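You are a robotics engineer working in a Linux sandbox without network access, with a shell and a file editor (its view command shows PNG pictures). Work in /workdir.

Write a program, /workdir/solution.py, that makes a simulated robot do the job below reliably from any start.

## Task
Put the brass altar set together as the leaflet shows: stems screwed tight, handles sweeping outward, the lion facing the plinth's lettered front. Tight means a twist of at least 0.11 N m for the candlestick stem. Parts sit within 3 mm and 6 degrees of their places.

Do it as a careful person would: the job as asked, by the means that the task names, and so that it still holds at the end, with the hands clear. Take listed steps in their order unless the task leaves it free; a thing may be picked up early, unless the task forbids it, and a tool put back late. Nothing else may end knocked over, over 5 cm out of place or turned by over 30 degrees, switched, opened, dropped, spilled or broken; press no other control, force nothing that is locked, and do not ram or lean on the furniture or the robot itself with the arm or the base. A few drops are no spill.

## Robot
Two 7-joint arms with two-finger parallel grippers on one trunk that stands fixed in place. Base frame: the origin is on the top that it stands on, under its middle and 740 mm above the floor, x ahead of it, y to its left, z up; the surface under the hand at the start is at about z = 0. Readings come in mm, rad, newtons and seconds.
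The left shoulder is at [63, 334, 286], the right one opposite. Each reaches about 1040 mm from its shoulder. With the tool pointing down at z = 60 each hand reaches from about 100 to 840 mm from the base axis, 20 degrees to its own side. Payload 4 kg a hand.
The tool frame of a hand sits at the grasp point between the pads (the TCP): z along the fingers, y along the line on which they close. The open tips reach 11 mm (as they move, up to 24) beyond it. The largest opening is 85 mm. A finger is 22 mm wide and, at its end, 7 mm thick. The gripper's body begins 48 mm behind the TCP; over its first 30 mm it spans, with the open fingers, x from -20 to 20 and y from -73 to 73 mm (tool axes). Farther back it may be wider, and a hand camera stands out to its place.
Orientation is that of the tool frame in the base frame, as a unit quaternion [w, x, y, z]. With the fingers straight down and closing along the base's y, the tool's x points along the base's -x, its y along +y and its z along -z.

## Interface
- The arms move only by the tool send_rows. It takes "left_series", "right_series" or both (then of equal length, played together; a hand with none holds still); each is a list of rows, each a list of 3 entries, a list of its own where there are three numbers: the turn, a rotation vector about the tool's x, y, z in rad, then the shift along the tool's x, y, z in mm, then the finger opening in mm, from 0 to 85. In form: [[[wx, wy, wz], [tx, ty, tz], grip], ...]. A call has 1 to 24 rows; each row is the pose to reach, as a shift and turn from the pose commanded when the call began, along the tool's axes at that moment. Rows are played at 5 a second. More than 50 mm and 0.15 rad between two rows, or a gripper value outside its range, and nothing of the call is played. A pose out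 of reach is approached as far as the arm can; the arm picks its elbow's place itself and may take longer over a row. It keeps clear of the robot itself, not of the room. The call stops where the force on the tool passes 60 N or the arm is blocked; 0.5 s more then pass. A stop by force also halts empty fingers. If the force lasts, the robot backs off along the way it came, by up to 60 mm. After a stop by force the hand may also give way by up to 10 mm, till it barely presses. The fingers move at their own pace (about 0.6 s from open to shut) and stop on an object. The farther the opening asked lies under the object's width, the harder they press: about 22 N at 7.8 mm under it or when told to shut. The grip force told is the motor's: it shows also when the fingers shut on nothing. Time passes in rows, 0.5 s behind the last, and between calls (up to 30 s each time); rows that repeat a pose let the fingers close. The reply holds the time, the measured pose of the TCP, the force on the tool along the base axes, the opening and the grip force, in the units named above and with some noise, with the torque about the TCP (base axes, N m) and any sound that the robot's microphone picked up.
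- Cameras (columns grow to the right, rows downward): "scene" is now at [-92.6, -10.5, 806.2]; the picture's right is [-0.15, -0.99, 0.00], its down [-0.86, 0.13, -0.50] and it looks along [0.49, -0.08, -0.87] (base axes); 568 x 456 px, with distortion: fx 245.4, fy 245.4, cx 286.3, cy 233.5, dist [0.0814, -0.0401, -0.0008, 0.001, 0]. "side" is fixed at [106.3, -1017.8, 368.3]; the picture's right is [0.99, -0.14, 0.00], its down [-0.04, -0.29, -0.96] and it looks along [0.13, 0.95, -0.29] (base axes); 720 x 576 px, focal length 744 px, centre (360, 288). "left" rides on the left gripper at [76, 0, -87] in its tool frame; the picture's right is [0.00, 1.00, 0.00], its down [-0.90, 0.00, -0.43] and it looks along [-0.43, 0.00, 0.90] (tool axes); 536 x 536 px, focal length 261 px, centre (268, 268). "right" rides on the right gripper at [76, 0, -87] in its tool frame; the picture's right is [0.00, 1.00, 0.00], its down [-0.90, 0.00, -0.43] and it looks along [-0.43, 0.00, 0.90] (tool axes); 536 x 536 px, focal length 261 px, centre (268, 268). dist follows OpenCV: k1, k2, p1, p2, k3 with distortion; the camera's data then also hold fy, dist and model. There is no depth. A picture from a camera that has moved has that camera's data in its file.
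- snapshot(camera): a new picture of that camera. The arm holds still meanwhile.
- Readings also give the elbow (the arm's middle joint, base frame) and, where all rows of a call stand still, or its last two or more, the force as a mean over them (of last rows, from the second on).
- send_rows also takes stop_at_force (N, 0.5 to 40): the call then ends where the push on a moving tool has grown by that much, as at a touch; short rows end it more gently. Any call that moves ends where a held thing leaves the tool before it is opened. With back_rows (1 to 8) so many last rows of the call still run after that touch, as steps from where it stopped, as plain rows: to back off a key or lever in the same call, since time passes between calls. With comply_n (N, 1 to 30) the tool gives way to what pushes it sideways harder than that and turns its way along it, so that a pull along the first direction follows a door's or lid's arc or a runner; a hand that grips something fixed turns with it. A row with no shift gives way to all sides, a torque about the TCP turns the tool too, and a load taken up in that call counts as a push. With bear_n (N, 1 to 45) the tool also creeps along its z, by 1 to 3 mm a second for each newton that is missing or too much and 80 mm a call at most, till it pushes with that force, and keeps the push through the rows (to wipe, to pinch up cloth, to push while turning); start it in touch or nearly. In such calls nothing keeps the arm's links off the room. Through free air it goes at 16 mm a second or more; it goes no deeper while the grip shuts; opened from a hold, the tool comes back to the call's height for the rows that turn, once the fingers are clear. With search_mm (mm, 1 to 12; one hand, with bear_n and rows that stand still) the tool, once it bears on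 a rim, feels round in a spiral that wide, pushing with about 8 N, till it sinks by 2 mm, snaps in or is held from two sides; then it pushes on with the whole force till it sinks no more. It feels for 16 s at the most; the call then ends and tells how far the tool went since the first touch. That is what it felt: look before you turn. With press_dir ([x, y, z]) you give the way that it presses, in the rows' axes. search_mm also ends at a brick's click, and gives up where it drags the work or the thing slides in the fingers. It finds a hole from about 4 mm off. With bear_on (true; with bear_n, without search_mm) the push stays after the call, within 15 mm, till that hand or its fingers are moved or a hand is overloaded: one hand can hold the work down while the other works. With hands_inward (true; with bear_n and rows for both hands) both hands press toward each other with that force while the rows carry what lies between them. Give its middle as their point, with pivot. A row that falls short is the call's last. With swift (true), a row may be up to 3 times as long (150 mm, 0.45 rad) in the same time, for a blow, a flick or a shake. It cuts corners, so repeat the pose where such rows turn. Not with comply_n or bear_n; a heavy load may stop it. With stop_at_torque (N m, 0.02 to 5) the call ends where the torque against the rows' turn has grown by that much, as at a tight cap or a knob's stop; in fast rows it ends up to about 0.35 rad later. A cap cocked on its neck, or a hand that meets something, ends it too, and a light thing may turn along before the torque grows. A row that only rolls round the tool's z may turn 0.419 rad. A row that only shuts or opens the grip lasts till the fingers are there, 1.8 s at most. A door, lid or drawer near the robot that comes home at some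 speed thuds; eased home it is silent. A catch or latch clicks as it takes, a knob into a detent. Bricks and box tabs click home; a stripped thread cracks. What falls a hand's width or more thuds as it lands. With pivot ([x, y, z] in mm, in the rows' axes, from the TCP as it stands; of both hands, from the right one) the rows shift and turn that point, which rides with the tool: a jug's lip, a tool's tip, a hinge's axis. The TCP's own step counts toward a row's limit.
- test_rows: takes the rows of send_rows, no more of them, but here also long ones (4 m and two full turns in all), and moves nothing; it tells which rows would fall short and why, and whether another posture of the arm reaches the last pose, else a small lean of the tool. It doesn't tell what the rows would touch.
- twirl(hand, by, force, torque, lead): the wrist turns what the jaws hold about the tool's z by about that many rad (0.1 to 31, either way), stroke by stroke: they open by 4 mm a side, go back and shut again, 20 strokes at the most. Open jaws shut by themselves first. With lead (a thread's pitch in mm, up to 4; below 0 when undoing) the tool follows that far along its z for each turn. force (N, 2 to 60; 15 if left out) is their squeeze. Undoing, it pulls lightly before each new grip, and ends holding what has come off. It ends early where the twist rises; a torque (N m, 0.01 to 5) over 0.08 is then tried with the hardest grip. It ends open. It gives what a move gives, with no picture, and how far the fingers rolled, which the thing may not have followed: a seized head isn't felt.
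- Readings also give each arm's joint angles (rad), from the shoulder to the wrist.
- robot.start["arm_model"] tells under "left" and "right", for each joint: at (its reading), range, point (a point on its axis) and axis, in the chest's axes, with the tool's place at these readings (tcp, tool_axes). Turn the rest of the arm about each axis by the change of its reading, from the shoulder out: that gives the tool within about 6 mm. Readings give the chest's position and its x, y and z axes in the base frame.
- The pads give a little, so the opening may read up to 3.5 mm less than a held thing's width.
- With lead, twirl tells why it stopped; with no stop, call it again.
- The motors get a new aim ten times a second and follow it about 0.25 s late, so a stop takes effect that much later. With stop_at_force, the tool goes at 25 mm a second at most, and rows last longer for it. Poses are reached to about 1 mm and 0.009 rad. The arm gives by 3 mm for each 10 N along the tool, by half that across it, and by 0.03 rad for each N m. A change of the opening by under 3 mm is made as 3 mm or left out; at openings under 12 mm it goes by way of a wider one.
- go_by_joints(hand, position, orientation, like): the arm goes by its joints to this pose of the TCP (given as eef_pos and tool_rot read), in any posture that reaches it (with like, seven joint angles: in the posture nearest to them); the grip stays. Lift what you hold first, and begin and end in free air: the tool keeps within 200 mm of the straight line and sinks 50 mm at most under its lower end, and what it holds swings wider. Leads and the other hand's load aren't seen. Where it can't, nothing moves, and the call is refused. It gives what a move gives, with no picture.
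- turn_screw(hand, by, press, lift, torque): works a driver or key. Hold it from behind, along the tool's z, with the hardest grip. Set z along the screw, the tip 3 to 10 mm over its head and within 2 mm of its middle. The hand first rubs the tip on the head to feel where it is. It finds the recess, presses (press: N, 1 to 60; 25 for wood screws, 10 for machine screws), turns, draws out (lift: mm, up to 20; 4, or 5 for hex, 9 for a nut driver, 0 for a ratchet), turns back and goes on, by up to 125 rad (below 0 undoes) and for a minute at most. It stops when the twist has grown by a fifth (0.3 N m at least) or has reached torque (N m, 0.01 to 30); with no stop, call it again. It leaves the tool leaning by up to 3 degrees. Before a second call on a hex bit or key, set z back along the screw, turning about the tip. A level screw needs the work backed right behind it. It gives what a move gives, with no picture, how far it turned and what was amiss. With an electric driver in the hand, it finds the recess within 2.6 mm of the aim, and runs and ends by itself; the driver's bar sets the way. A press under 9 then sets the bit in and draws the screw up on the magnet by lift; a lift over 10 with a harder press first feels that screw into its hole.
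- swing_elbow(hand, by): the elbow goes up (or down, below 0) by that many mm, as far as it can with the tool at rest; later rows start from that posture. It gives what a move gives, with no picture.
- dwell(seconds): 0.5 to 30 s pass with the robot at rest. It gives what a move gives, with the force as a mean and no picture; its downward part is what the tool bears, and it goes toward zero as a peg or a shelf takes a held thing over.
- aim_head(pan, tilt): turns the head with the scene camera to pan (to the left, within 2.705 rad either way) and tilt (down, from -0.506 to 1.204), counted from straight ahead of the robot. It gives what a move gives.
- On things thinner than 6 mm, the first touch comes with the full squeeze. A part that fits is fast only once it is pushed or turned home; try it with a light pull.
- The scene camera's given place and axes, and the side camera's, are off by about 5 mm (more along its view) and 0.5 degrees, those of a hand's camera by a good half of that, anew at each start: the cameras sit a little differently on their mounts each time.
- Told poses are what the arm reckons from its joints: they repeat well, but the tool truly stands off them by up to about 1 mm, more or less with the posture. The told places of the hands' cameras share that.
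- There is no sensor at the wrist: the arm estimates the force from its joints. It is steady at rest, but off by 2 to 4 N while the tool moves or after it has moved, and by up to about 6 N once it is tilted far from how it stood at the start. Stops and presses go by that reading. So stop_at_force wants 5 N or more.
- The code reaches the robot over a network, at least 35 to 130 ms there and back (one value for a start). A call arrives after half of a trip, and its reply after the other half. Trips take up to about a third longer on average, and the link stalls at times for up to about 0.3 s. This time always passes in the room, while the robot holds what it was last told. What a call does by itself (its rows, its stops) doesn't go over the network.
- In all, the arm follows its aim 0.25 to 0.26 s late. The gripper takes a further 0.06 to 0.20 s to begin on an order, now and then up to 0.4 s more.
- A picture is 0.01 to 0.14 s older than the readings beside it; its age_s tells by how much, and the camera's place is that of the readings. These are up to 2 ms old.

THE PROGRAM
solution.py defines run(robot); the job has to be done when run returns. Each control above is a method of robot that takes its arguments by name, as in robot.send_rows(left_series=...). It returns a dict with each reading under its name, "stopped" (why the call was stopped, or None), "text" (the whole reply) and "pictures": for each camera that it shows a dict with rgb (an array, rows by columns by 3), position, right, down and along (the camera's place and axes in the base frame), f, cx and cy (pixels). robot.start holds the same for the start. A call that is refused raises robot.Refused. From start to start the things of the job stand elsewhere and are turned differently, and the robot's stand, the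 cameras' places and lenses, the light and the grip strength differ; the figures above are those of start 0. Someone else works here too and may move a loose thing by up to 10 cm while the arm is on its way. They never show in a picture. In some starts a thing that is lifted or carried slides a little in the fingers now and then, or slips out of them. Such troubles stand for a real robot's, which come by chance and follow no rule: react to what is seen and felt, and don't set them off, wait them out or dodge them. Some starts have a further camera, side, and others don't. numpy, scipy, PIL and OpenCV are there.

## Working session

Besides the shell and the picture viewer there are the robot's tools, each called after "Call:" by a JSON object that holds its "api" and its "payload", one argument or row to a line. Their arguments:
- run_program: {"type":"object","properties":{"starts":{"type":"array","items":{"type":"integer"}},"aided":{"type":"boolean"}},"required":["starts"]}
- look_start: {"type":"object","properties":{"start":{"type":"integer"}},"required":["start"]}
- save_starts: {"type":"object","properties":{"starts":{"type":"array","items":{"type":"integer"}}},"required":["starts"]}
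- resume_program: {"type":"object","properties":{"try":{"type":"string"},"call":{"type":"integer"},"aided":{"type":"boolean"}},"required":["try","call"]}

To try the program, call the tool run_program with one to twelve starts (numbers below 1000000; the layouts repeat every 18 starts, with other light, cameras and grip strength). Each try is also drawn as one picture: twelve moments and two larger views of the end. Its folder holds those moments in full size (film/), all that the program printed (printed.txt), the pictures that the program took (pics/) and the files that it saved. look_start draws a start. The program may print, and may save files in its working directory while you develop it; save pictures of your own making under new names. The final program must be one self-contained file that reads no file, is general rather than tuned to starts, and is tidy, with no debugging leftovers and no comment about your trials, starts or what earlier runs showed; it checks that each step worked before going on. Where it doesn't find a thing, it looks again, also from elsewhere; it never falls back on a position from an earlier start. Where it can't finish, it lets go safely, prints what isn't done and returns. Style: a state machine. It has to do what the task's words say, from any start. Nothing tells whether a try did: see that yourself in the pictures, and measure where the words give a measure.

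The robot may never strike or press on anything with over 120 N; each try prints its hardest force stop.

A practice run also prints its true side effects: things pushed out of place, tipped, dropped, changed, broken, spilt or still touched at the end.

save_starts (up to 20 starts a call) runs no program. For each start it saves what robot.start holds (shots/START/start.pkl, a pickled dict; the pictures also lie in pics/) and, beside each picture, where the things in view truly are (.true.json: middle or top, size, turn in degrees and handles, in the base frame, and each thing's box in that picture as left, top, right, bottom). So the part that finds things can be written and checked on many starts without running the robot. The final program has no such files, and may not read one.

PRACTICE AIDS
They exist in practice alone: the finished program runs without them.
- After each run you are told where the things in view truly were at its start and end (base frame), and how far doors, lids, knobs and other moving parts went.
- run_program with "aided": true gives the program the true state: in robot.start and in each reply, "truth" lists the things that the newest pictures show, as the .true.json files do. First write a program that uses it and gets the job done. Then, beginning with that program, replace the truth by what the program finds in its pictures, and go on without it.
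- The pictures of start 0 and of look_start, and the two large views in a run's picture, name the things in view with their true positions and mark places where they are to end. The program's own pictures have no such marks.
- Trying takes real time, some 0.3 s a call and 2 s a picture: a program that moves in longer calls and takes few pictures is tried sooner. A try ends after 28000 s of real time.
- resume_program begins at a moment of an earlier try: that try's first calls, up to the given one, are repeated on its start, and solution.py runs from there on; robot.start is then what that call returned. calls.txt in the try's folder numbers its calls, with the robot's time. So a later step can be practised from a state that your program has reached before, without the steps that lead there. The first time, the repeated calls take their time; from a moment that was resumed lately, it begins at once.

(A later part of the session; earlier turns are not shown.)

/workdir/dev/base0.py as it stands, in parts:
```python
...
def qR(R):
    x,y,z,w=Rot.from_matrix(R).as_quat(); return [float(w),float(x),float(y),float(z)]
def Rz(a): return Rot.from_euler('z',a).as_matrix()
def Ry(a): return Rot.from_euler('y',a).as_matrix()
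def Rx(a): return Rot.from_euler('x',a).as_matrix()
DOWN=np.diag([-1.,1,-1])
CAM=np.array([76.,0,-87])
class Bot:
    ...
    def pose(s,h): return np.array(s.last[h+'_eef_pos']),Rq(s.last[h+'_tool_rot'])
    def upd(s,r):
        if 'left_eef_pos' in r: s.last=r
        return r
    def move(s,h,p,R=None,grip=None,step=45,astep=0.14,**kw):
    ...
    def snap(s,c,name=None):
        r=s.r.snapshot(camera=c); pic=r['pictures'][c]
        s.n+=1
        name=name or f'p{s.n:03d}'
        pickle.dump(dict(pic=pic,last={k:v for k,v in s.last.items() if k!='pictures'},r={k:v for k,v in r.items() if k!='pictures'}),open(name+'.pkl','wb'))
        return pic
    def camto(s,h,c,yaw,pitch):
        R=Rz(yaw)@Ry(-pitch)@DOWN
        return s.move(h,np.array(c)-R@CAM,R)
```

Call:
{"api": "run_program", "payload": {
  "starts": [9],
  "aided": true
}}

```text
start 9: the program ran to its end; ended at 13 s after 14 calls; force stops 0; side effects: none; picture: runs/002_start9/film.png
truly, at the start (base frame, mm): altar plinth middle [351.0, -11.0, 31.0], turned -91.0 degrees; brass urn middle [360.0, -262.0, 51.0], turned 77.0 degrees; urn handle middle [187.0, -339.0, 45.0], turned -63.0 degrees; urn handle middle [216.0, -397.0, 45.0], turned -63.0 degrees; lion lid middle [181.0, 12.0, 32.0], turned -110.0 degrees; drip pan middle [484.0, 112.0, 7.0], turned 180.0 degrees; candle socket middle [191.0, 273.0, 16.0], turned -62.0 degrees; drip pan middle [205.0, 99.0, 7.0], turned 107.0 degrees; candle socket middle [210.0, 379.0, 16.0], turned -96.0 degrees; candlestick stem middle [320.0, 241.0, 14.0], turned -89.0 degrees; candlestick stem middle [367.0, -405.0, 14.0], turned 114.0 degrees; gift box leaflet middle [551.0, -380.0, 133.0], turned 90.0 degrees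; red gift box left lid wing middle [595.0, -95.0, 2.0], turned to 0.0 degrees (shut 90.0, open 0.0); red gift box right lid wing middle [595.0, 94.0, 2.0], turned to 0.0 degrees (shut 90.0, open 0.0); red gift box lid flap middle [530.0, 0.0, 2.0], turned to -0.0 degrees (shut 90.0, open 0.0); altar set leaflet middle [587.0, 370.0, 133.0], turned -92.0 degrees
truly, at the end (base frame, mm): altar plinth middle [351.0, -11.0, 31.0], turned -91.0 degrees; brass urn middle [360.0, -262.0, 51.0], turned 77.0 degrees; urn handle middle [187.0, -339.0, 45.0], turned -63.0 degrees; urn handle middle [216.0, -397.0, 45.0], turned -63.0 degrees; lion lid middle [181.0, 12.0, 32.0], turned -110.0 degrees; drip pan middle [484.0, 112.0, 7.0], turned 180.0 degrees; candle socket middle [191.0, 273.0, 16.0], turned -62.0 degrees; drip pan middle [205.0, 99.0, 7.0], turned 107.0 degrees; candle socket middle [210.0, 379.0, 16.0], turned -96.0 degrees; candlestick stem middle [320.0, 241.0, 14.0], turned -89.0 degrees; candlestick stem middle [367.0, -405.0, 14.0], turned 114.0 degrees; altar set leaflet middle [587.0, 370.0, 133.0], turned -92.0 degrees; gift box leaflet middle [551.0, -380.0, 133.0], turned 90.0 degrees; red gift box left lid wing middle [595.0, -95.0, 2.0], turned to 0.0 degrees (shut 90.0, open 0.0); red gift box lid flap middle [530.0, 0.0, 2.0], turned to -0.0 degrees (shut 90.0, open 0.0); red gift box lid middle [597.0, 0.0, 2.0], turned to -0.0 degrees (shut 90.0, open 0.0)
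truly, parts that move: red gift box left lid wing turns from 90 (shut) to 0 (open) degrees: 0 at the start, 0 to 0 on the way, 0 at the end; red gift box right lid wing turns from 90 (shut) to 0 (open) degrees: 0 at the start, 0 to 0 on the way, 0 at the end; red gift box lid flap turns from 90 (shut) to 0 (open) degrees: -0 at the start, -0 to -0 on the way, -0 at the end; red gift box lid turns from 90 (shut) to 0 (open) degrees: -0 at the start, -0 to -0 on the way, -0 at the end; red gift box right back ear turns from 90 (shut) to 0 (open) degrees: 0 at the start, 0 to 0 on the way, 0 at the end
left move [444.9 370.  318.1] err [-0.2 -0.9 -0.2] [ 0.009 -0.002  0.001] q [0.449, -0.295, 0.511, 2.32, 0.199, 0.335, 3.084] t 2.3
dict_keys(['stopped', 'text', 'time', 'left_eef_pos', 'left_tool_rot', 'left_force', 'left_torque', 'left_gripper_width', 'left_grip_force', 'left_joint angles', 'left_elbow', 'right_eef_pos', 'right_tool_rot', 'right_force', 'right_torque', 'right_gripper_width', 'right_grip_force', 'right_joint angles', 'right_elbow', "left joints allow a turn about the tool's z of", 'chest position', 'chest axes', 'head pan, tilt', 'truth', 'pictures']) []
time: 2.3
left_eef_pos: [444.7, 369.1, 317.9]
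left_tool_rot: [0.367, 0.002, 0.93, -0.004]
left_force: [-0.1, 0.2, 0.4]
left_torque: [-0.08, -0.06, -0.06]
left_gripper_width: 85.1
left_grip_force: 0.1
left_joint angles: [0.449, -0.295, 0.511, 2.32, 0.199, 0.335, 3.084]
left_elbow: [-45.1, 387.0, 688.8]
right_eef_pos: [429.0, -166.2, 325.1]
right_tool_rot: [0.0, 0.001, 1.0, 0.0]
right_force: [-0.4, 0.1, 0.4]
right_torque: [-0.05, 0.0, 0.04]
right_gripper_width: 85.1
right_grip_force: 0.0
right_joint angles: [-0.159, 0.318, -0.787, 1.518, 0.227, 1.4, 2.498]
right_elbow: [184.9, -357.0, 687.2]
left joints allow a turn about the tool's z of: [1.047, -6.283]
chest position: [-0.1, 0.0, 285.7]
chest axes: [[1.0, 0.0, 0.0], [0.0, 1.0, 0.0], [0.0, 0.0, 1.0]]
head pan, tilt: [-0.047, 1.1]
dict_keys(['stopped', 'text', 'taken', 'truth', 'pictures'])
taken
left move [565.4 240.  335.5] err [ 1.2  0.9 -1.1] [-0.011  0.002  0.001] q [0.105, 0.059, -0.237, 2.117, 1.244, 0.3, 1.705] t 4.8
left move [515.4 240.  255.5] err [0.  0.6 0.5] [ 0.002  0.002 -0.001] q [-0.003, 0.138, -0.435, 2.391, 2.129, 0.438, 0.735] t 6.6
left move [565.4 370.  335.5] err [ 0.1 -0.3 -0.5] [ 0.004  0.002 -0.002] q [-1.213, 0.096, -1.114, 2.131, 2.786, -0.082, 0.483] t 9.1
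left move [515.4 370.  255.5] err [ 0.  -0.5 -0.1] [-0.002 -0.007  0.005] q [-1.25, 0.297, -1.253, 2.424, 2.632, 0.347, 0.719] t 10.3
left move [565.4 500.  335.5] err [0.  1.3 0. ] [ 0.004  0.002 -0.002] q [-1.52, 0.312, -1.162, 2.005, 2.646, -0.216, 0.944] t 11.8
left move [515.4 500.  255.5] err [ 0.1 -0.2  0.3] [ 0.    -0.002  0.   ] q [-1.635, 0.531, -1.3, 2.269, 2.677, 0.113, 1.082] t 13.0
```

```bash
cd /workdir; ls -R runs/002_start9 | head -50; cat runs/002_start9/calls.txt | head -20; python3 -c "
import cv2,numpy as np,pickle,glob
fs=sorted(glob.glob('runs/002_start9/**/p0*.pkl',recursive=True))
ims=[pickle.load(open(f,'rb'))['pic']['rgb'][::-1,::-1,::-1] for f in fs]
cv2.imwrite('v/a.png',np.vstack([np.hstack(ims[4::-2]),np.hstack(ims[5::-2])]))
"
```

```text
runs/002_start9:
calls.txt
film
film.png
p001.pkl
p002.pkl
p003.pkl
p004.pkl
p005.pkl
p006.pkl
pics
printed.txt
solution.py

runs/002_start9/film:
00_0s.png
01_0s.png
02_7s.png
03_7s.png
04_7s.png
05_7s.png
06_12s.png
07_12s.png
08_12s.png
09_12s.png
10_13s.png
11_13s.png

runs/002_start9/pics:
000_left.json
000_left.png
000_right.json
000_right.png
000_scene.json
000_scene.png
000_side.json
000_side.png
002_left.json
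002_left.png
004_left.json
004_left.png
007_left.json
007_left.png
009_left.json
009_left.png
011_left.json
011_left.png
014_left.json
014_left.png
016_left.json
1 2.3 s send_rows
2 2.4 s snapshot
3 4.8 s send_rows
4 4.8 s snapshot
5 6.6 s send_rows
6 6.6 s snapshot
7 9.1 s send_rows
8 9.2 s snapshot
9 10.3 s send_rows
10 10.4 s snapshot
11 11.8 s send_rows
12 11.8 s snapshot
13 13.0 s send_rows
14 13.0 s snapshot
```

View /workdir/v/a.png

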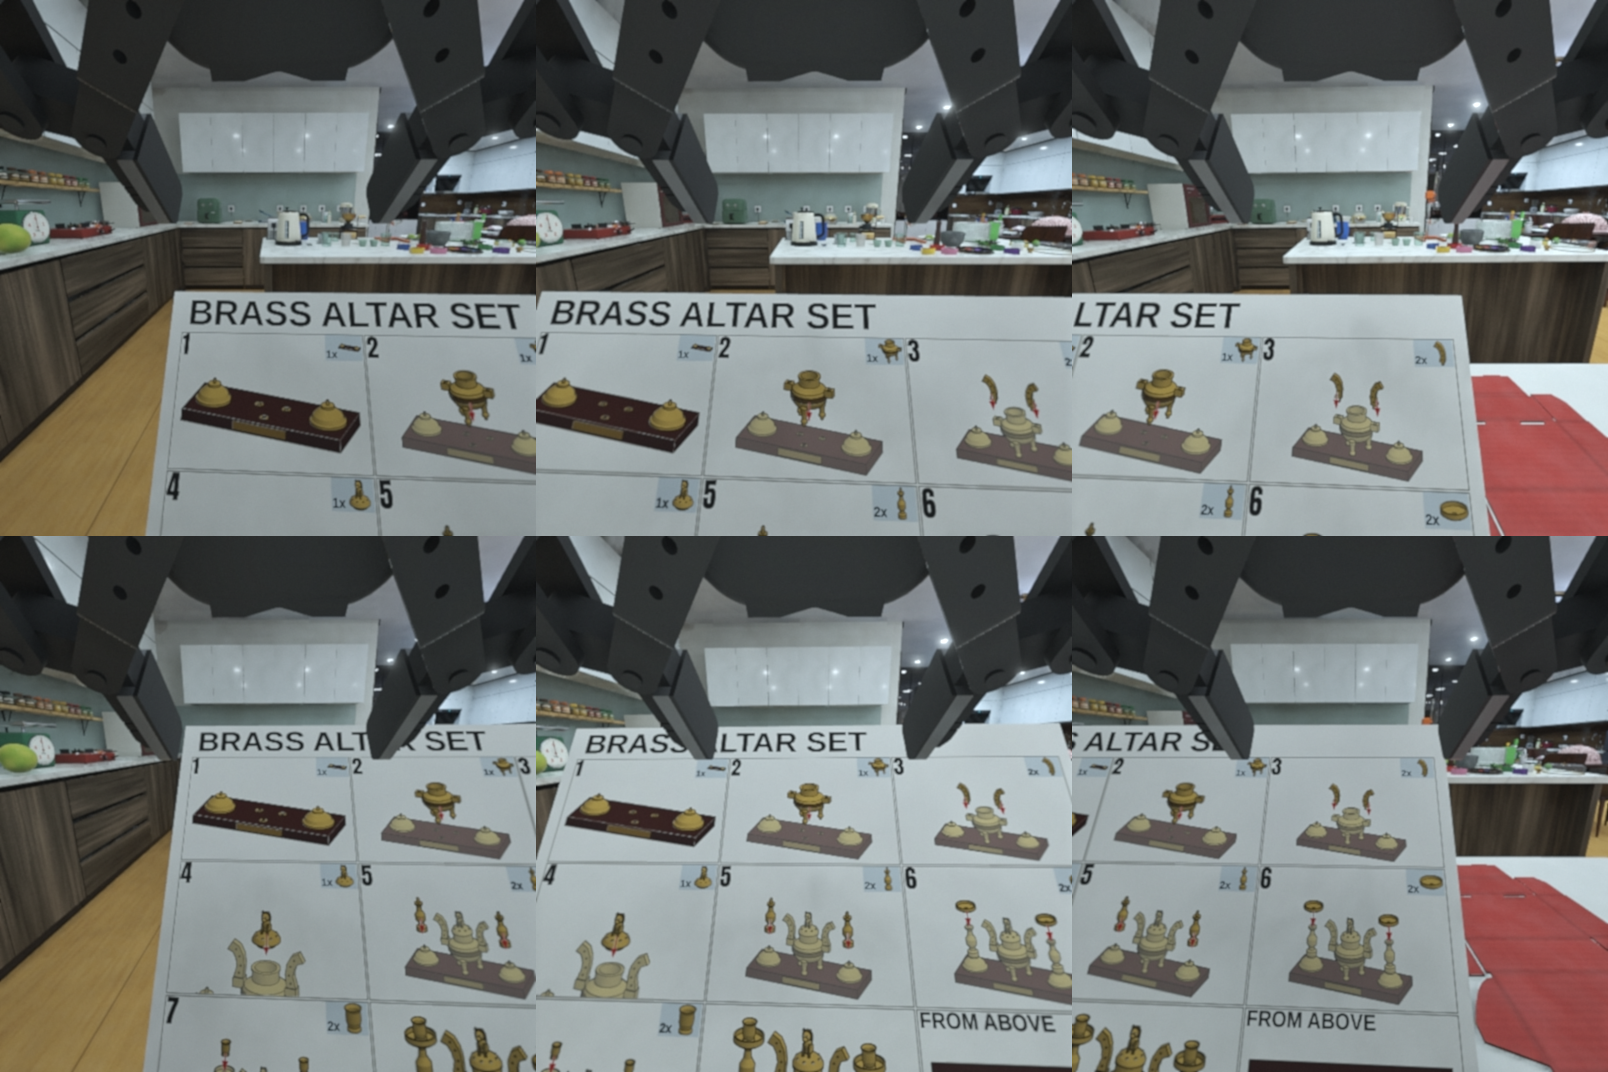

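```bash
cd /workdir; cat > dev/x1.py <<'E'
def run(robot):
    b=Bot(robot)
    for i,(x,y,z) in enumerate([(385,370,150),(385,240,150),(420,370,215),(420,500,215)]):
        b.camto('left',[x,y,z],0,0.85)
        b.snap('left',f'leaf{i}')
    b.camto('left',[300,370,330],0,0.3)
    def view(h,name,c,d,pitches,yaws):
        for pitch in pitches:
          for yaw in yaws:
            R=Rz(yaw)@Ry(-pitch)@DOWN
            ray=R@np.array([-0.12,0,1.]); ray/=np.linalg.norm(ray)
            b.camto(h,np.array(c)-ray*d,yaw,pitch)
            b.snap(h,f'{name}_{pitch:.1f}_{yaw:.1f}')
    view('left','stem',[320,241,14],130,[0,0.6],[0])
    b.camto('left',[300,200,250],0,0.)
    view('left','pan',[205,99,7],120,[0,0.6],[-0.8])
    b.camto('left',[250,200,250],0,0.)
    view('left','sock',[210,379,16],125,[0],[0])
    b.camto('left',[300,300,350],0,0.)
    b.camto('right',[330,-260,330],0,0.)
    view('right','urn',[360,-262,70],160,[0,0.7],[0,1.2])
    b.camto('right',[300,-260,330],0,0.)
    view('right','handle',[201,-368,50],150,[0,0.7],[2.0])
    b.camto('right',[300,-160,330],1,0.)
    view('right','lid',[181,12,40],130,[0,0.8],[1.2,0.2])
    b.camto('right',[300,-60,330],0,0.)
    view('right','plinth',[351,-11,30],200,[0,0.7],[0])
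    view('right','foot',[349,-120,50],130,[0,0.7],[0])
E
cat dev/base0.py dev/x1.py > solution.py
cat > dev/mont.py <<'E'
import cv2,numpy as np,pickle,glob,sys
def mont(fs,out,cols=3,crop=None,scale=1,rot=False,label=True):
    ims=[]
    for f in fs:
        im=pickle.load(open(f,'rb'))['pic']['rgb'][:,:,::-1] if f.endswith('pkl') else cv2.imread(f)
        if crop: im=im[crop[1]:crop[3],crop[0]:crop[2]]
        if rot: im=im[::-1,::-1]
        im=cv2.resize(np.ascontiguousarray(im),None,fx=scale,fy=scale,interpolation=cv2.INTER_CUBIC if scale>=1 else cv2.INTER_AREA)
        if label: cv2.putText(im,f.split('/')[-1][:-4],(3,14),0,0.5,(0,0,255),1)
        ims.append(im)
    H=max(i.shape[0] for i in ims);W=max(i.shape[1] for i in ims)
    ims=[cv2.copyMakeBorder(i,0,H-i.shape[0],0,W-i.shape[1],0) for i in ims]
    while len(ims)%cols: ims.append(ims[0]*0)
    cv2.imwrite(out,np.vstack([np.hstack(ims[i:i+cols]) for i in range(0,len(ims),cols)]))
E
```

```text
(no output)
```

Call:
{"api": "run_program", "payload": {
  "starts": [9],
  "aided": true
}}

```text
start 9: the program ran to its end; ended at 64 s after 54 calls; force stops 0; side effects: none; picture: runs/003_start9/film.png
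truly, at the start (base frame, mm): altar plinth middle [351.0, -11.0, 31.0], turned -91.0 degrees; brass urn middle [360.0, -262.0, 51.0], turned 77.0 degrees; urn handle middle [187.0, -339.0, 45.0], turned -63.0 degrees; urn handle middle [216.0, -397.0, 45.0], turned -63.0 degrees; lion lid middle [181.0, 12.0, 32.0], turned -110.0 degrees; drip pan middle [484.0, 112.0, 7.0], turned 180.0 degrees; candle socket middle [191.0, 273.0, 16.0], turned -62.0 degrees; drip pan middle [205.0, 99.0, 7.0], turned 107.0 degrees; candle socket middle [210.0, 379.0, 16.0], turned -96.0 degrees; candlestick stem middle [320.0, 241.0, 14.0], turned -89.0 degrees; candlestick stem middle [367.0, -405.0, 14.0], turned 114.0 degrees; gift box leaflet middle [551.0, -380.0, 133.0], turned 90.0 degrees; red gift box left lid wing middle [595.0, -95.0, 2.0], turned to 0.0 degrees (shut 90.0, open 0.0); red gift box right lid wing middle [595.0, 94.0, 2.0], turned to 0.0 degrees (shut 90.0, open 0.0); red gift box lid flap middle [530.0, 0.0, 2.0], turned to -0.0 degrees (shut 90.0, open 0.0); altar set leaflet middle [587.0, 370.0, 133.0], turned -92.0 degrees
truly, at the end (base frame, mm): altar plinth middle [351.0, -11.0, 31.0], turned -91.0 degrees; brass urn middle [360.0, -262.0, 51.0], turned 77.0 degrees; urn handle middle [187.0, -339.0, 45.0], turned -63.0 degrees; urn handle middle [216.0, -397.0, 45.0], turned -63.0 degrees; lion lid middle [181.0, 12.0, 32.0], turned -110.0 degrees; drip pan middle [484.0, 112.0, 7.0], turned 180.0 degrees; candle socket middle [191.0, 273.0, 16.0], turned -62.0 degrees; drip pan middle [205.0, 99.0, 7.0], turned 107.0 degrees; candle socket middle [210.0, 379.0, 16.0], turned -96.0 degrees; candlestick stem middle [320.0, 241.0, 14.0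], turned -89.0 degrees; candlestick stem middle [367.0, -405.0, 14.0], turned 114.0 degrees; red gift box lid flap middle [530.0, 0.0, 2.0], turned to -0.0 degrees (shut 90.0, open 0.0); red gift box left lid wing middle [595.0, -95.0, 2.0], turned to 0.0 degrees (shut 90.0, open 0.0); altar set leaflet middle [587.0, 370.0, 133.0], turned -92.0 degrees; red gift box lid middle [597.0, 0.0, 2.0], turned to -0.0 degrees (shut 90.0, open 0.0); handle stand middle [202.0, -368.0, 10.0], turned -63.0 degrees
truly, parts that move: red gift box left lid wing turns from 90 (shut) to 0 (open) degrees: 0 at the start, 0 to 0 on the way, 0 at the end; red gift box right lid wing turns from 90 (shut) to 0 (open) degrees: 0 at the start, 0 to 0 on the way, 0 at the end; red gift box lid flap turns from 90 (shut) to 0 (open) degrees: -0 at the start, -0 to -0 on the way, -0 at the end; red gift box right back ear turns from 90 (shut) to 0 (open) degrees: 0 at the start, 0 to 0 on the way, 0 at the end; red gift box lid turns from 90 (shut) to 0 (open) degrees: -0 at the start, -0 to -0 on the way, -0 at the end; red gift box left back ear turns from 90 (shut) to 0 (open) degrees: 0 at the start, 0 to 0 on the way, 0 at the end
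0.002 -0.004] q [-0.937, 0.778, -1.827, 1.911, 0.752, 1.506, 2.086] t 29.6
right move [ 406. -260.  243.] err [ 0.  -0.4 -0.4] [-0.004  0.002  0.   ] q [-0.421, 0.258, -0.754, 1.861, 0.194, 1.1, 2.735] t 30.7
right move [ 416.9 -262.   141.9] err [ 0.3 -0.1  0.3] [0.    0.004 0.   ] q [-0.309, 0.449, -0.66, 2.005, 0.374, 0.813, 2.576] t 31.9
right move [ 380.6 -208.9  141.9] err [ 0.1 -0.3 -0.5] [ 0.011  0.002 -0.003] q [-0.503, 0.75, -1.351, 2.068, 0.874, 1.073, 3.058] t 34.3
right move [ 357.3 -262.   161.6] err [ 8.6 20.3 -6.3] [-0.155  0.236 -0.43 ] q [-0.721, 0.202, -1.155, 2.525, 1.274, 0.265, 2.019] t 36.4
right move [ 359.  -264.6  161.6] err [ 8.3 21.  -5.5] [0.443 0.269 0.534] q [-0.955, 0.438, -1.497, 2.529, 1.436, 0.48, 1.946] t 37.6
right move [ 376. -260.  243.] err [-0.4  1.   0.8] [-0.004  0.     0.006] q [-0.846, 0.543, -1.541, 1.93, 0.574, 1.246, 2.246] t 39.5
right move [ 176.8 -315.1  111.9] err [48.6 12.3 31.4] [0.004 0.007 0.469] q [-0.93, 0.892, -1.976, 2.531, 0.867, 1.23, 3.056] t 42.4
right move [ 199.1 -363.9  134.8] err [26.  59.8  8.1] [0.157 0.681 0.443] q [-0.935, 0.927, -1.988, 2.527, 0.869, 1.257, 3.063] t 43.2
right move [341.1 -96.  243. ] err [-0.3 -0.5  1. ] [ 0.003 -0.001  0.001] q [-0.23, 0.785, -1.641, 1.817, 0.794, 1.447, 2.578] t 45.2
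right move [202.9  68.4  82.1] err [-0.2  0.3  0.6] [-0.002 -0.001  0.002] q [0.513, 0.998, -1.244, 1.873, 1.068, 1.136, 2.162] t 47.8
right move [240.3  24.   82.1] err [-0.4  1.   0.1] [ 0.003 -0.006 -0.002] q [0.428, 0.838, -1.07, 1.962, 0.939, 0.948, 1.361] t 50.7
right move [185.3  23.2 112.7] err [ 16.9   0.  -10.1] [0.127 0.238 0.308] q [0.536, 0.684, -1.086, 2.529, 2.0, 0.84, 0.747] t 52.9
right move [192.7  14.4 112.7] err [ 2.1  1.3 -2.1] [-0.081  0.042 -0.072] q [1.138, 0.82, -0.96, 2.351, 1.513, 1.408, 0.218] t 54.8
right move [376. -60. 243.] err [ 0.4 -0.5  1. ] [ 0.     0.004 -0.004] q [-0.103, 0.885, -1.609, 1.66, 0.881, 1.543, 1.585] t 57.1
right move [403.2 -11.  141.6] err [ 0.6  0.1 -0.4] [0.004 0.    0.006] q [0.056, 1.059, -1.422, 1.649, 1.063, 1.407, 1.513] t 58.4
right move [319.  -11.  148.9] err [-0.4  0.6  0.1] [-0.002 -0.007  0.001] q [0.625, 0.792, -1.143, 2.201, 1.463, 1.449, 0.515] t 60.2
right move [ 409.5 -120.    92.1] err [-0.1 -0.7 -1.1] [-0.006  0.006 -0.004] q [-0.227, 1.072, -1.389, 1.913, 1.131, 1.25, 1.578] t 62.0
right move [ 368.2 -120.   121.2] err [0.1 0.3 0.5] [ 0.008 -0.007 -0.001] q [0.339, 0.77, -1.108, 2.489, 1.684, 1.33, 0.422] t 63.9
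```

```bash
cd /workdir; python3 -c "
from dev.mont import *
d='runs/003_start9/'
mont([d+f'leaf{i}.pkl' for i in range(4)],'v/a.png',2,crop=(60,20,476,330),scale=1.8,rot=True)
fs=sorted(f for f in glob.glob(d+'*.pkl') if 'leaf' not in f)
print(len(fs))
mont([f for f in fs if any(k in f for k in ('urn','handle'))],'v/b.png',3,crop=(128,30,408,310),scale=2,rot=True)
mont([f for f in fs if any(k in f for k in ('lid','pan','sock','stem','foot'))],'v/c.png',4,crop=(163,75,373,285),scale=2,rot=True)
"
```

```text
19
```

View /workdir/v/a.png

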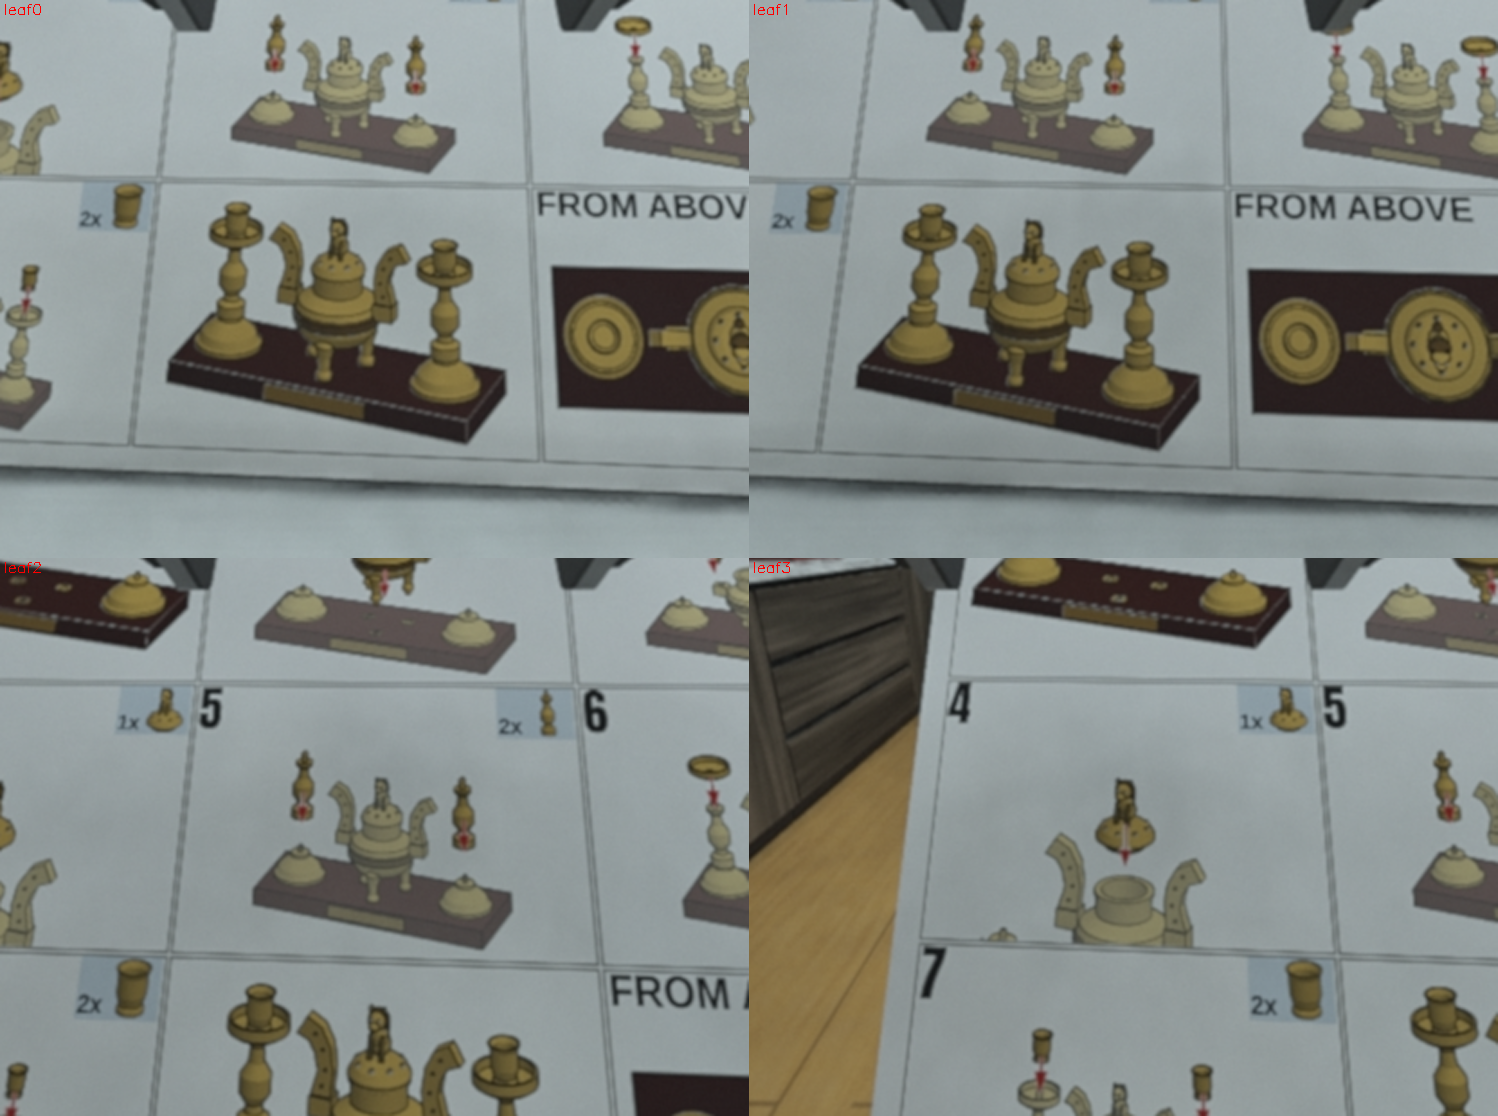

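View /workdir/v/b.png

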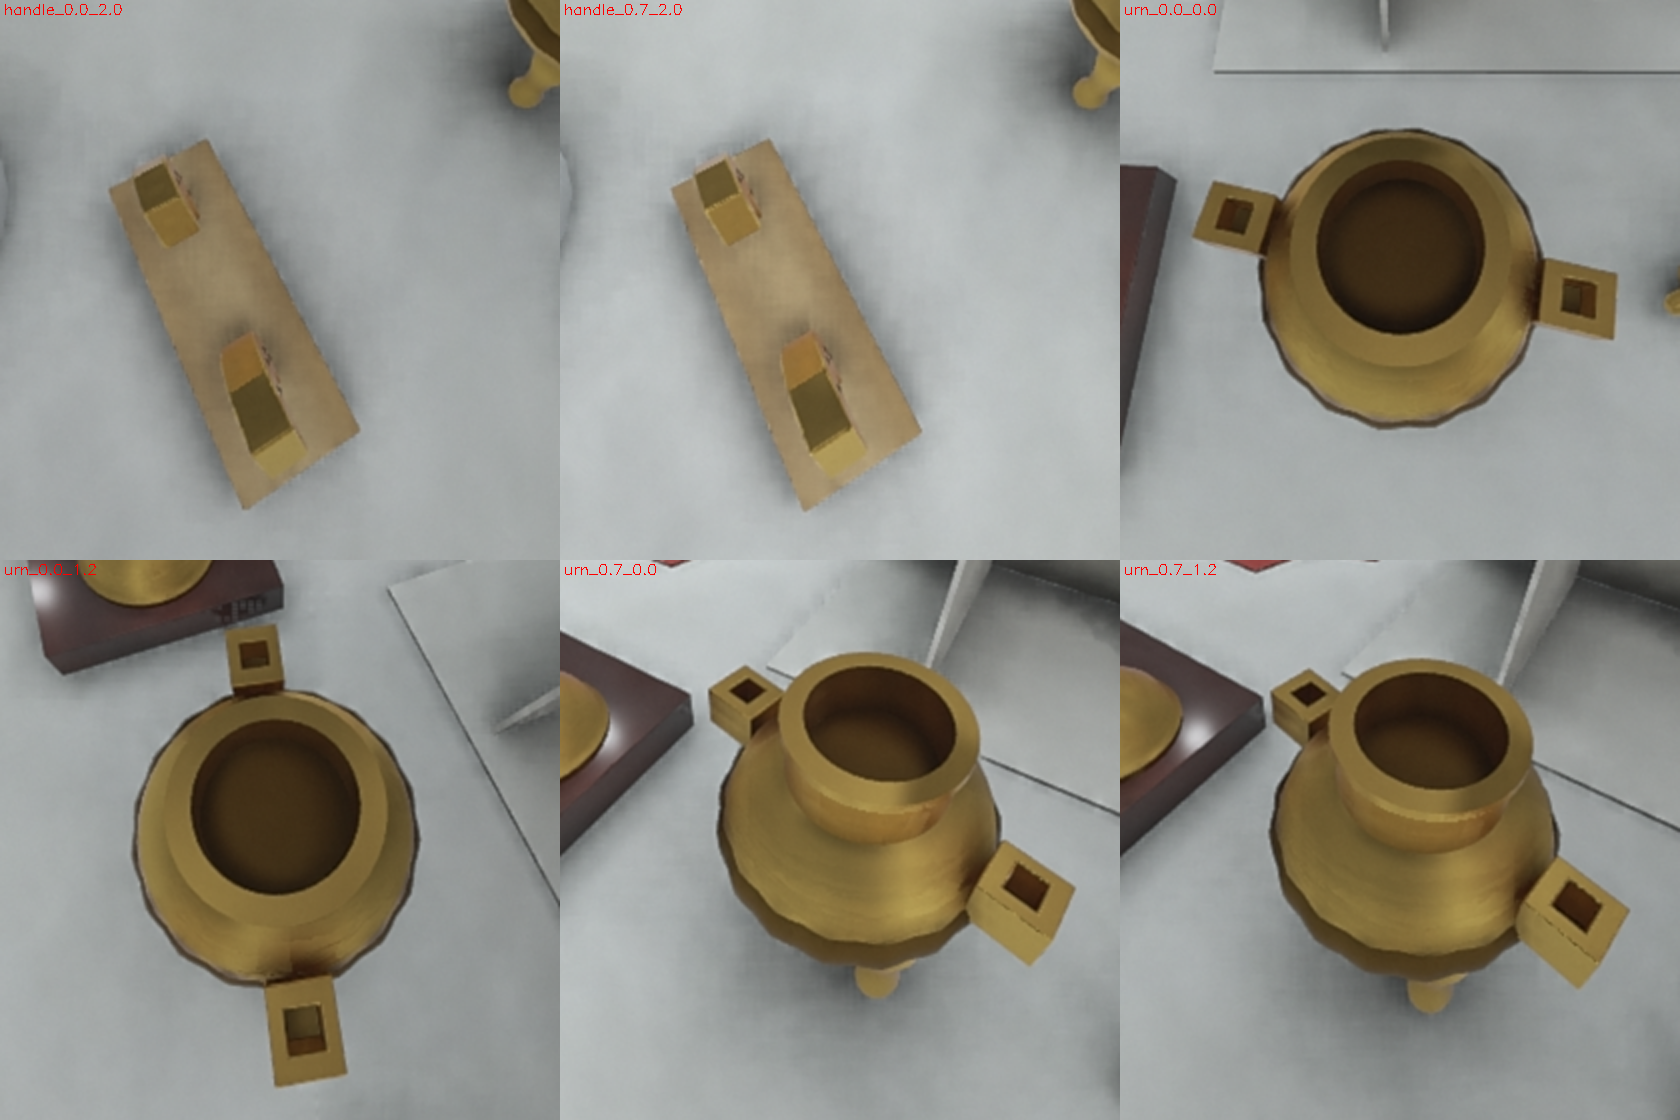

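View /workdir/v/c.png

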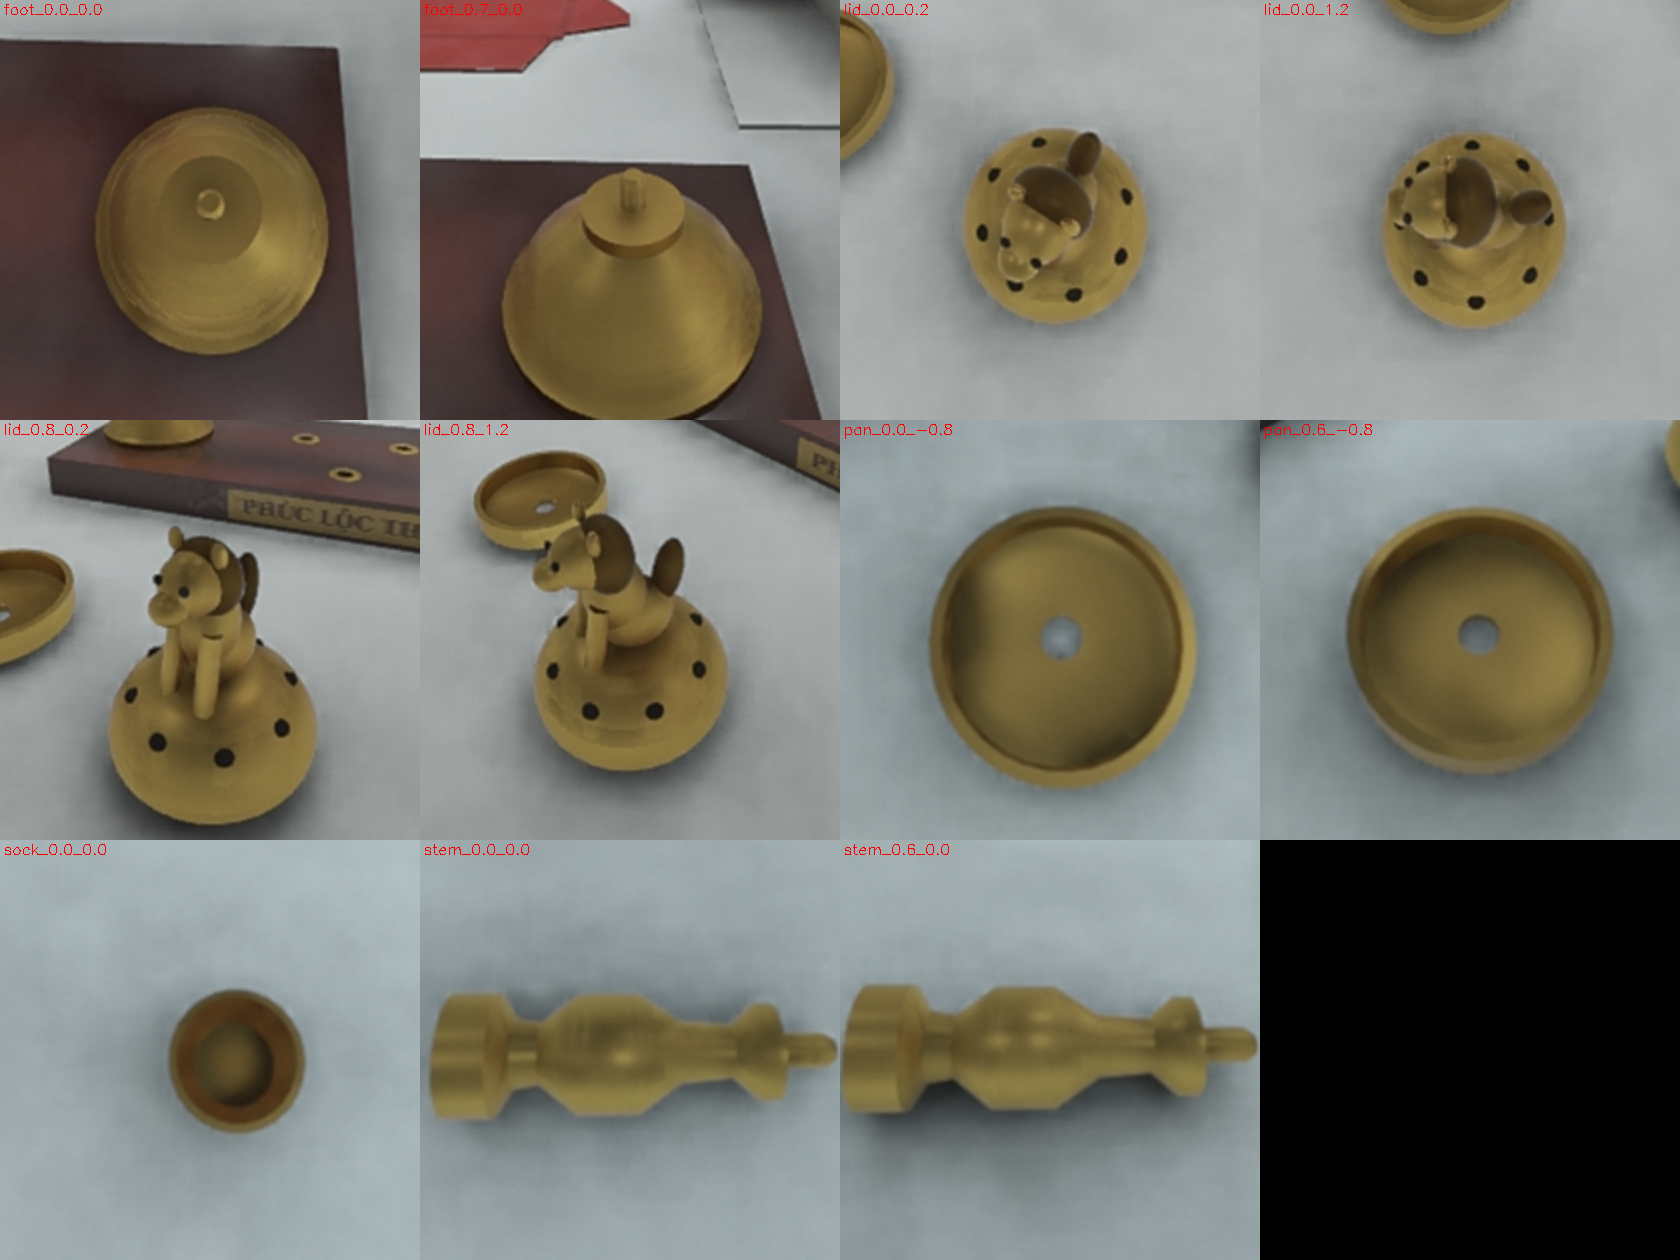

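```bash
cd /workdir; python3 -c "
from dev.mont import *
d='runs/003_start9/'
fs=sorted(glob.glob(d+'film/*.png')); print([cv2.imread(f).shape for f in fs][:1])
mont([fs[5],fs[9]]+sorted(glob.glob(d+'plinth*.pkl')),'v/a.png',2)
import pickle,json
print(json.dumps(pickle.load(open(d+'urn_0.0_0.0.pkl','rb'))['r']['truth'])[:600])
"
```

```text
[(400, 640, 3)]
[{"name": "altar plinth", "centre": [351.0, -11.0, 31.0], "size": [300.0, 110.0, 61.0], "yaw": -91.0, "tilt": 0, "foot_top_z": [0.0, 61.0]}, {"name": "brass urn", "centre": [360.0, -262.0, 51.0], "size": [118.0, 84.0, 102.0], "yaw": 77.0, "tilt": 0, "foot_top_z": [0.0, 102.0]}, {"name": "urn handle", "centre": [187.0, -339.0, 45.0], "size": [34.0, 12.0, 72.0], "yaw": -63.0, "tilt": 0, "foot_top_z": [9.0, 81.0]}, {"name": "urn handle", "centre": [216.0, -397.0, 45.0], "size": [34.0, 12.0, 72.0], "yaw": -63.0, "tilt": 0, "foot_top_z": [9.0, 81.0]}, {"name": "lion lid", "centre": [181.0, 12.0, 32
```

View /workdir/v/a.png

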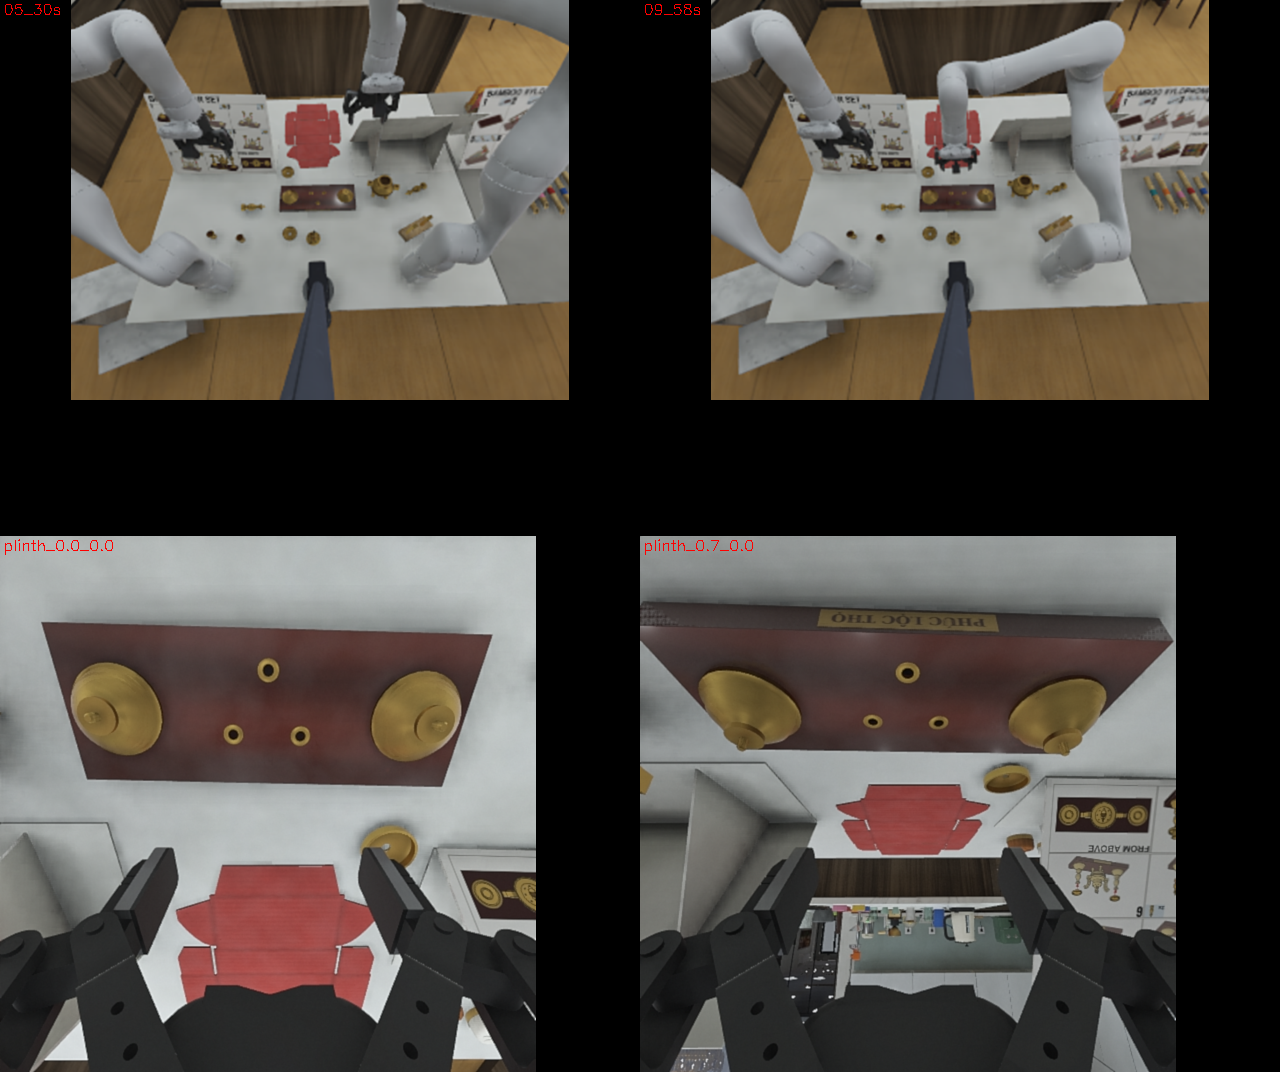

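```bash
cd /workdir; cat >> dev/base0.py <<'E'
class Kin:
    def __init__(s,st,h):
        m=st['arm_model'][h]; c=np.array(st['chest position']); A=np.array(st['chest axes']).T
        s.q0=np.array(m['at']); s.lo,s.hi=np.array(m['range']).T
        s.P=np.array(m['point'])@A.T+c; s.W=np.array(m['axis'])@A.T; s.W/=np.linalg.norm(s.W,axis=1)[:,None]
        s.tcp=A@np.array(m['tcp'])+c; s.R=A@np.array(m['tool_axes']).T
    def fk(s,q):
        q=np.atleast_2d(q); n=len(q); R=np.tile(np.eye(3),(n,1,1)); t=np.zeros((n,3)); P=[];W=[]
        for i in range(7):
            P.append(R@s.P[i]+t); W.append(R@s.W[i])
            Ri=Rot.from_rotvec(np.outer(q[:,i]-s.q0[i],s.W[i])).as_matrix()
            t=t+np.einsum('nij,nj->ni',R,s.P[i]-Ri@s.P[i]); R=R@Ri
        return R@s.tcp+t,R@s.R,np.stack(P,1),np.stack(W,1)
    def ik(s,p,R,n=60,seed=0):
        rng=np.random.default_rng(seed); q=rng.uniform(s.lo,s.hi,(n,7))*0.8
        for it in range(60):
            t,Rt,P,W=s.fk(q)
            e=np.hstack([(p-t)/300,Rot.from_matrix(R@Rt.transpose(0,2,1)).as_rotvec()])
            J=np.concatenate([np.cross(W,t[:,None]-P)/300,W],2).transpose(0,2,1)
            dq=np.einsum('nij,ni->nj',J,np.linalg.solve(J@J.transpose(0,2,1)+0.003*np.eye(6),e[...,None])[...,0])
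            dq*=np.minimum(1,0.5/(np.abs(dq).max(1,keepdims=True)+1e-9))
            q=np.clip(q+dq,s.lo+0.03,s.hi-0.03)
        ok=np.linalg.norm(e,axis=1)<0.003
        return q[ok],P[ok]
def goj(b,h,p,R):
    k=Kin(b.r.start,h); q,P=k.ik(np.array(p,float),R)
    if not len(q): print('no ik',p); return False
    sc=P[:,3,2]-120*np.abs(q[:,6])-40*np.abs(q[:,0])-30*np.abs(q[:,2])-30*np.abs(q[:,4])
    like=q[np.argmax(sc)]
    try: r=b.upd(b.r.go_by_joints(hand=h,position=list(map(float,p)),orientation=qR(R),like=list(map(float,like))))
    except b.r.Refused as e: print('refused',e); return False
    print(h,'goj',np.round(like,2),r[h+'_joint angles'],np.round(b.pose(h)[0]-p,1),r['stopped'],r['time'])
    return True
def grip(b,h,g,n=5):
    b.grip[h]=g
    r=b.upd(b.r.send_rows(**{h+'_series':[[[0,0,0],[0,0,0],g]]*n}))
    print('grip',g,r[h+'_gripper_width'],r[h+'_grip_force'],r[h+'_force'],r['stopped'])
    return r
E
cat > dev/x1.py <<'E'
def run(robot):
    b=Bot(robot); D=np.radians
    RL=np.array([[0,0,1.],[-1,0,0],[0,-1,0]]).T
    RL=np.column_stack([[0,0,1.],np.cross([0,-1,0],[0,0,1.]),[0,-1,0]])
    RL=Rx(-0.25)@RL
    b.move('left',[400,400,380])
    goj(b,'left',np.array([340,330,330])-RL@CAM,RL)
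    print(robot.test_rows(right_series=[[[0,0,0],[300,-300,200],85],[[0,0,3],[300,-300,200],85]]))
    def show(name,c,z,yaw,dz,op,dist):
        R=Rz(yaw)@DOWN
        goj(b,'right',[c[0],c[1],300],R)
        b.move('right',[c[0],c[1],z+50],R,grip=op); b.snap('right',name+'_pre')
        b.move('right',[c[0],c[1],z],R,step=15); grip(b,'right',0); b.snap('right',name+'_grip')
        r=b.move('right',[c[0],c[1],330+dz],R); print(name,'lift',r['right_force'],r['right_gripper_width'])
        goj(b,'right',[340,0,330+dz],Rz(0)@DOWN); b.snap('right',name+'_held')
        b.move('left',np.array([340,dist,330])-RL@CAM,RL)
        for a in (0,-0.8,-1.57):
            b.move('right',[340,0,330+dz],Rz(a)@DOWN); b.snap('left',f'{name}_side{a:.1f}')
        b.move('right',[340,0,330+dz],Rz(0)@DOWN)
        R2=Rx(0.9)@DOWN
        b.move('right',np.array([340,-10,340])-R2[:,2]*dz,R2); b.snap('left',f'{name}_under')
        b.move('left',np.array([340,330,330])-RL@CAM,RL)
        goj(b,'right',[c[0],c[1],300],R)
        b.move('right',[c[0],c[1],z+25],R);b.move('right',[c[0],c[1],z+0.5],R,step=5); grip(b,'right',op)
        b.move('right',[c[0],c[1],300],R)
    show('urn',[379,-145],108,D(-70),65,85,165)
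    show('lid',[195,60],68,D(-20),40,50,135)
    show('stem',[347,-264],56,0,25,50,135)
    show('sock',[342,302],36,D(60),20,50,130)
    show('handle',[251,-94],84,D(-76),40,50,135)
E
cat dev/base0.py dev/x1.py > solution.py
```

```text
(no output)
```

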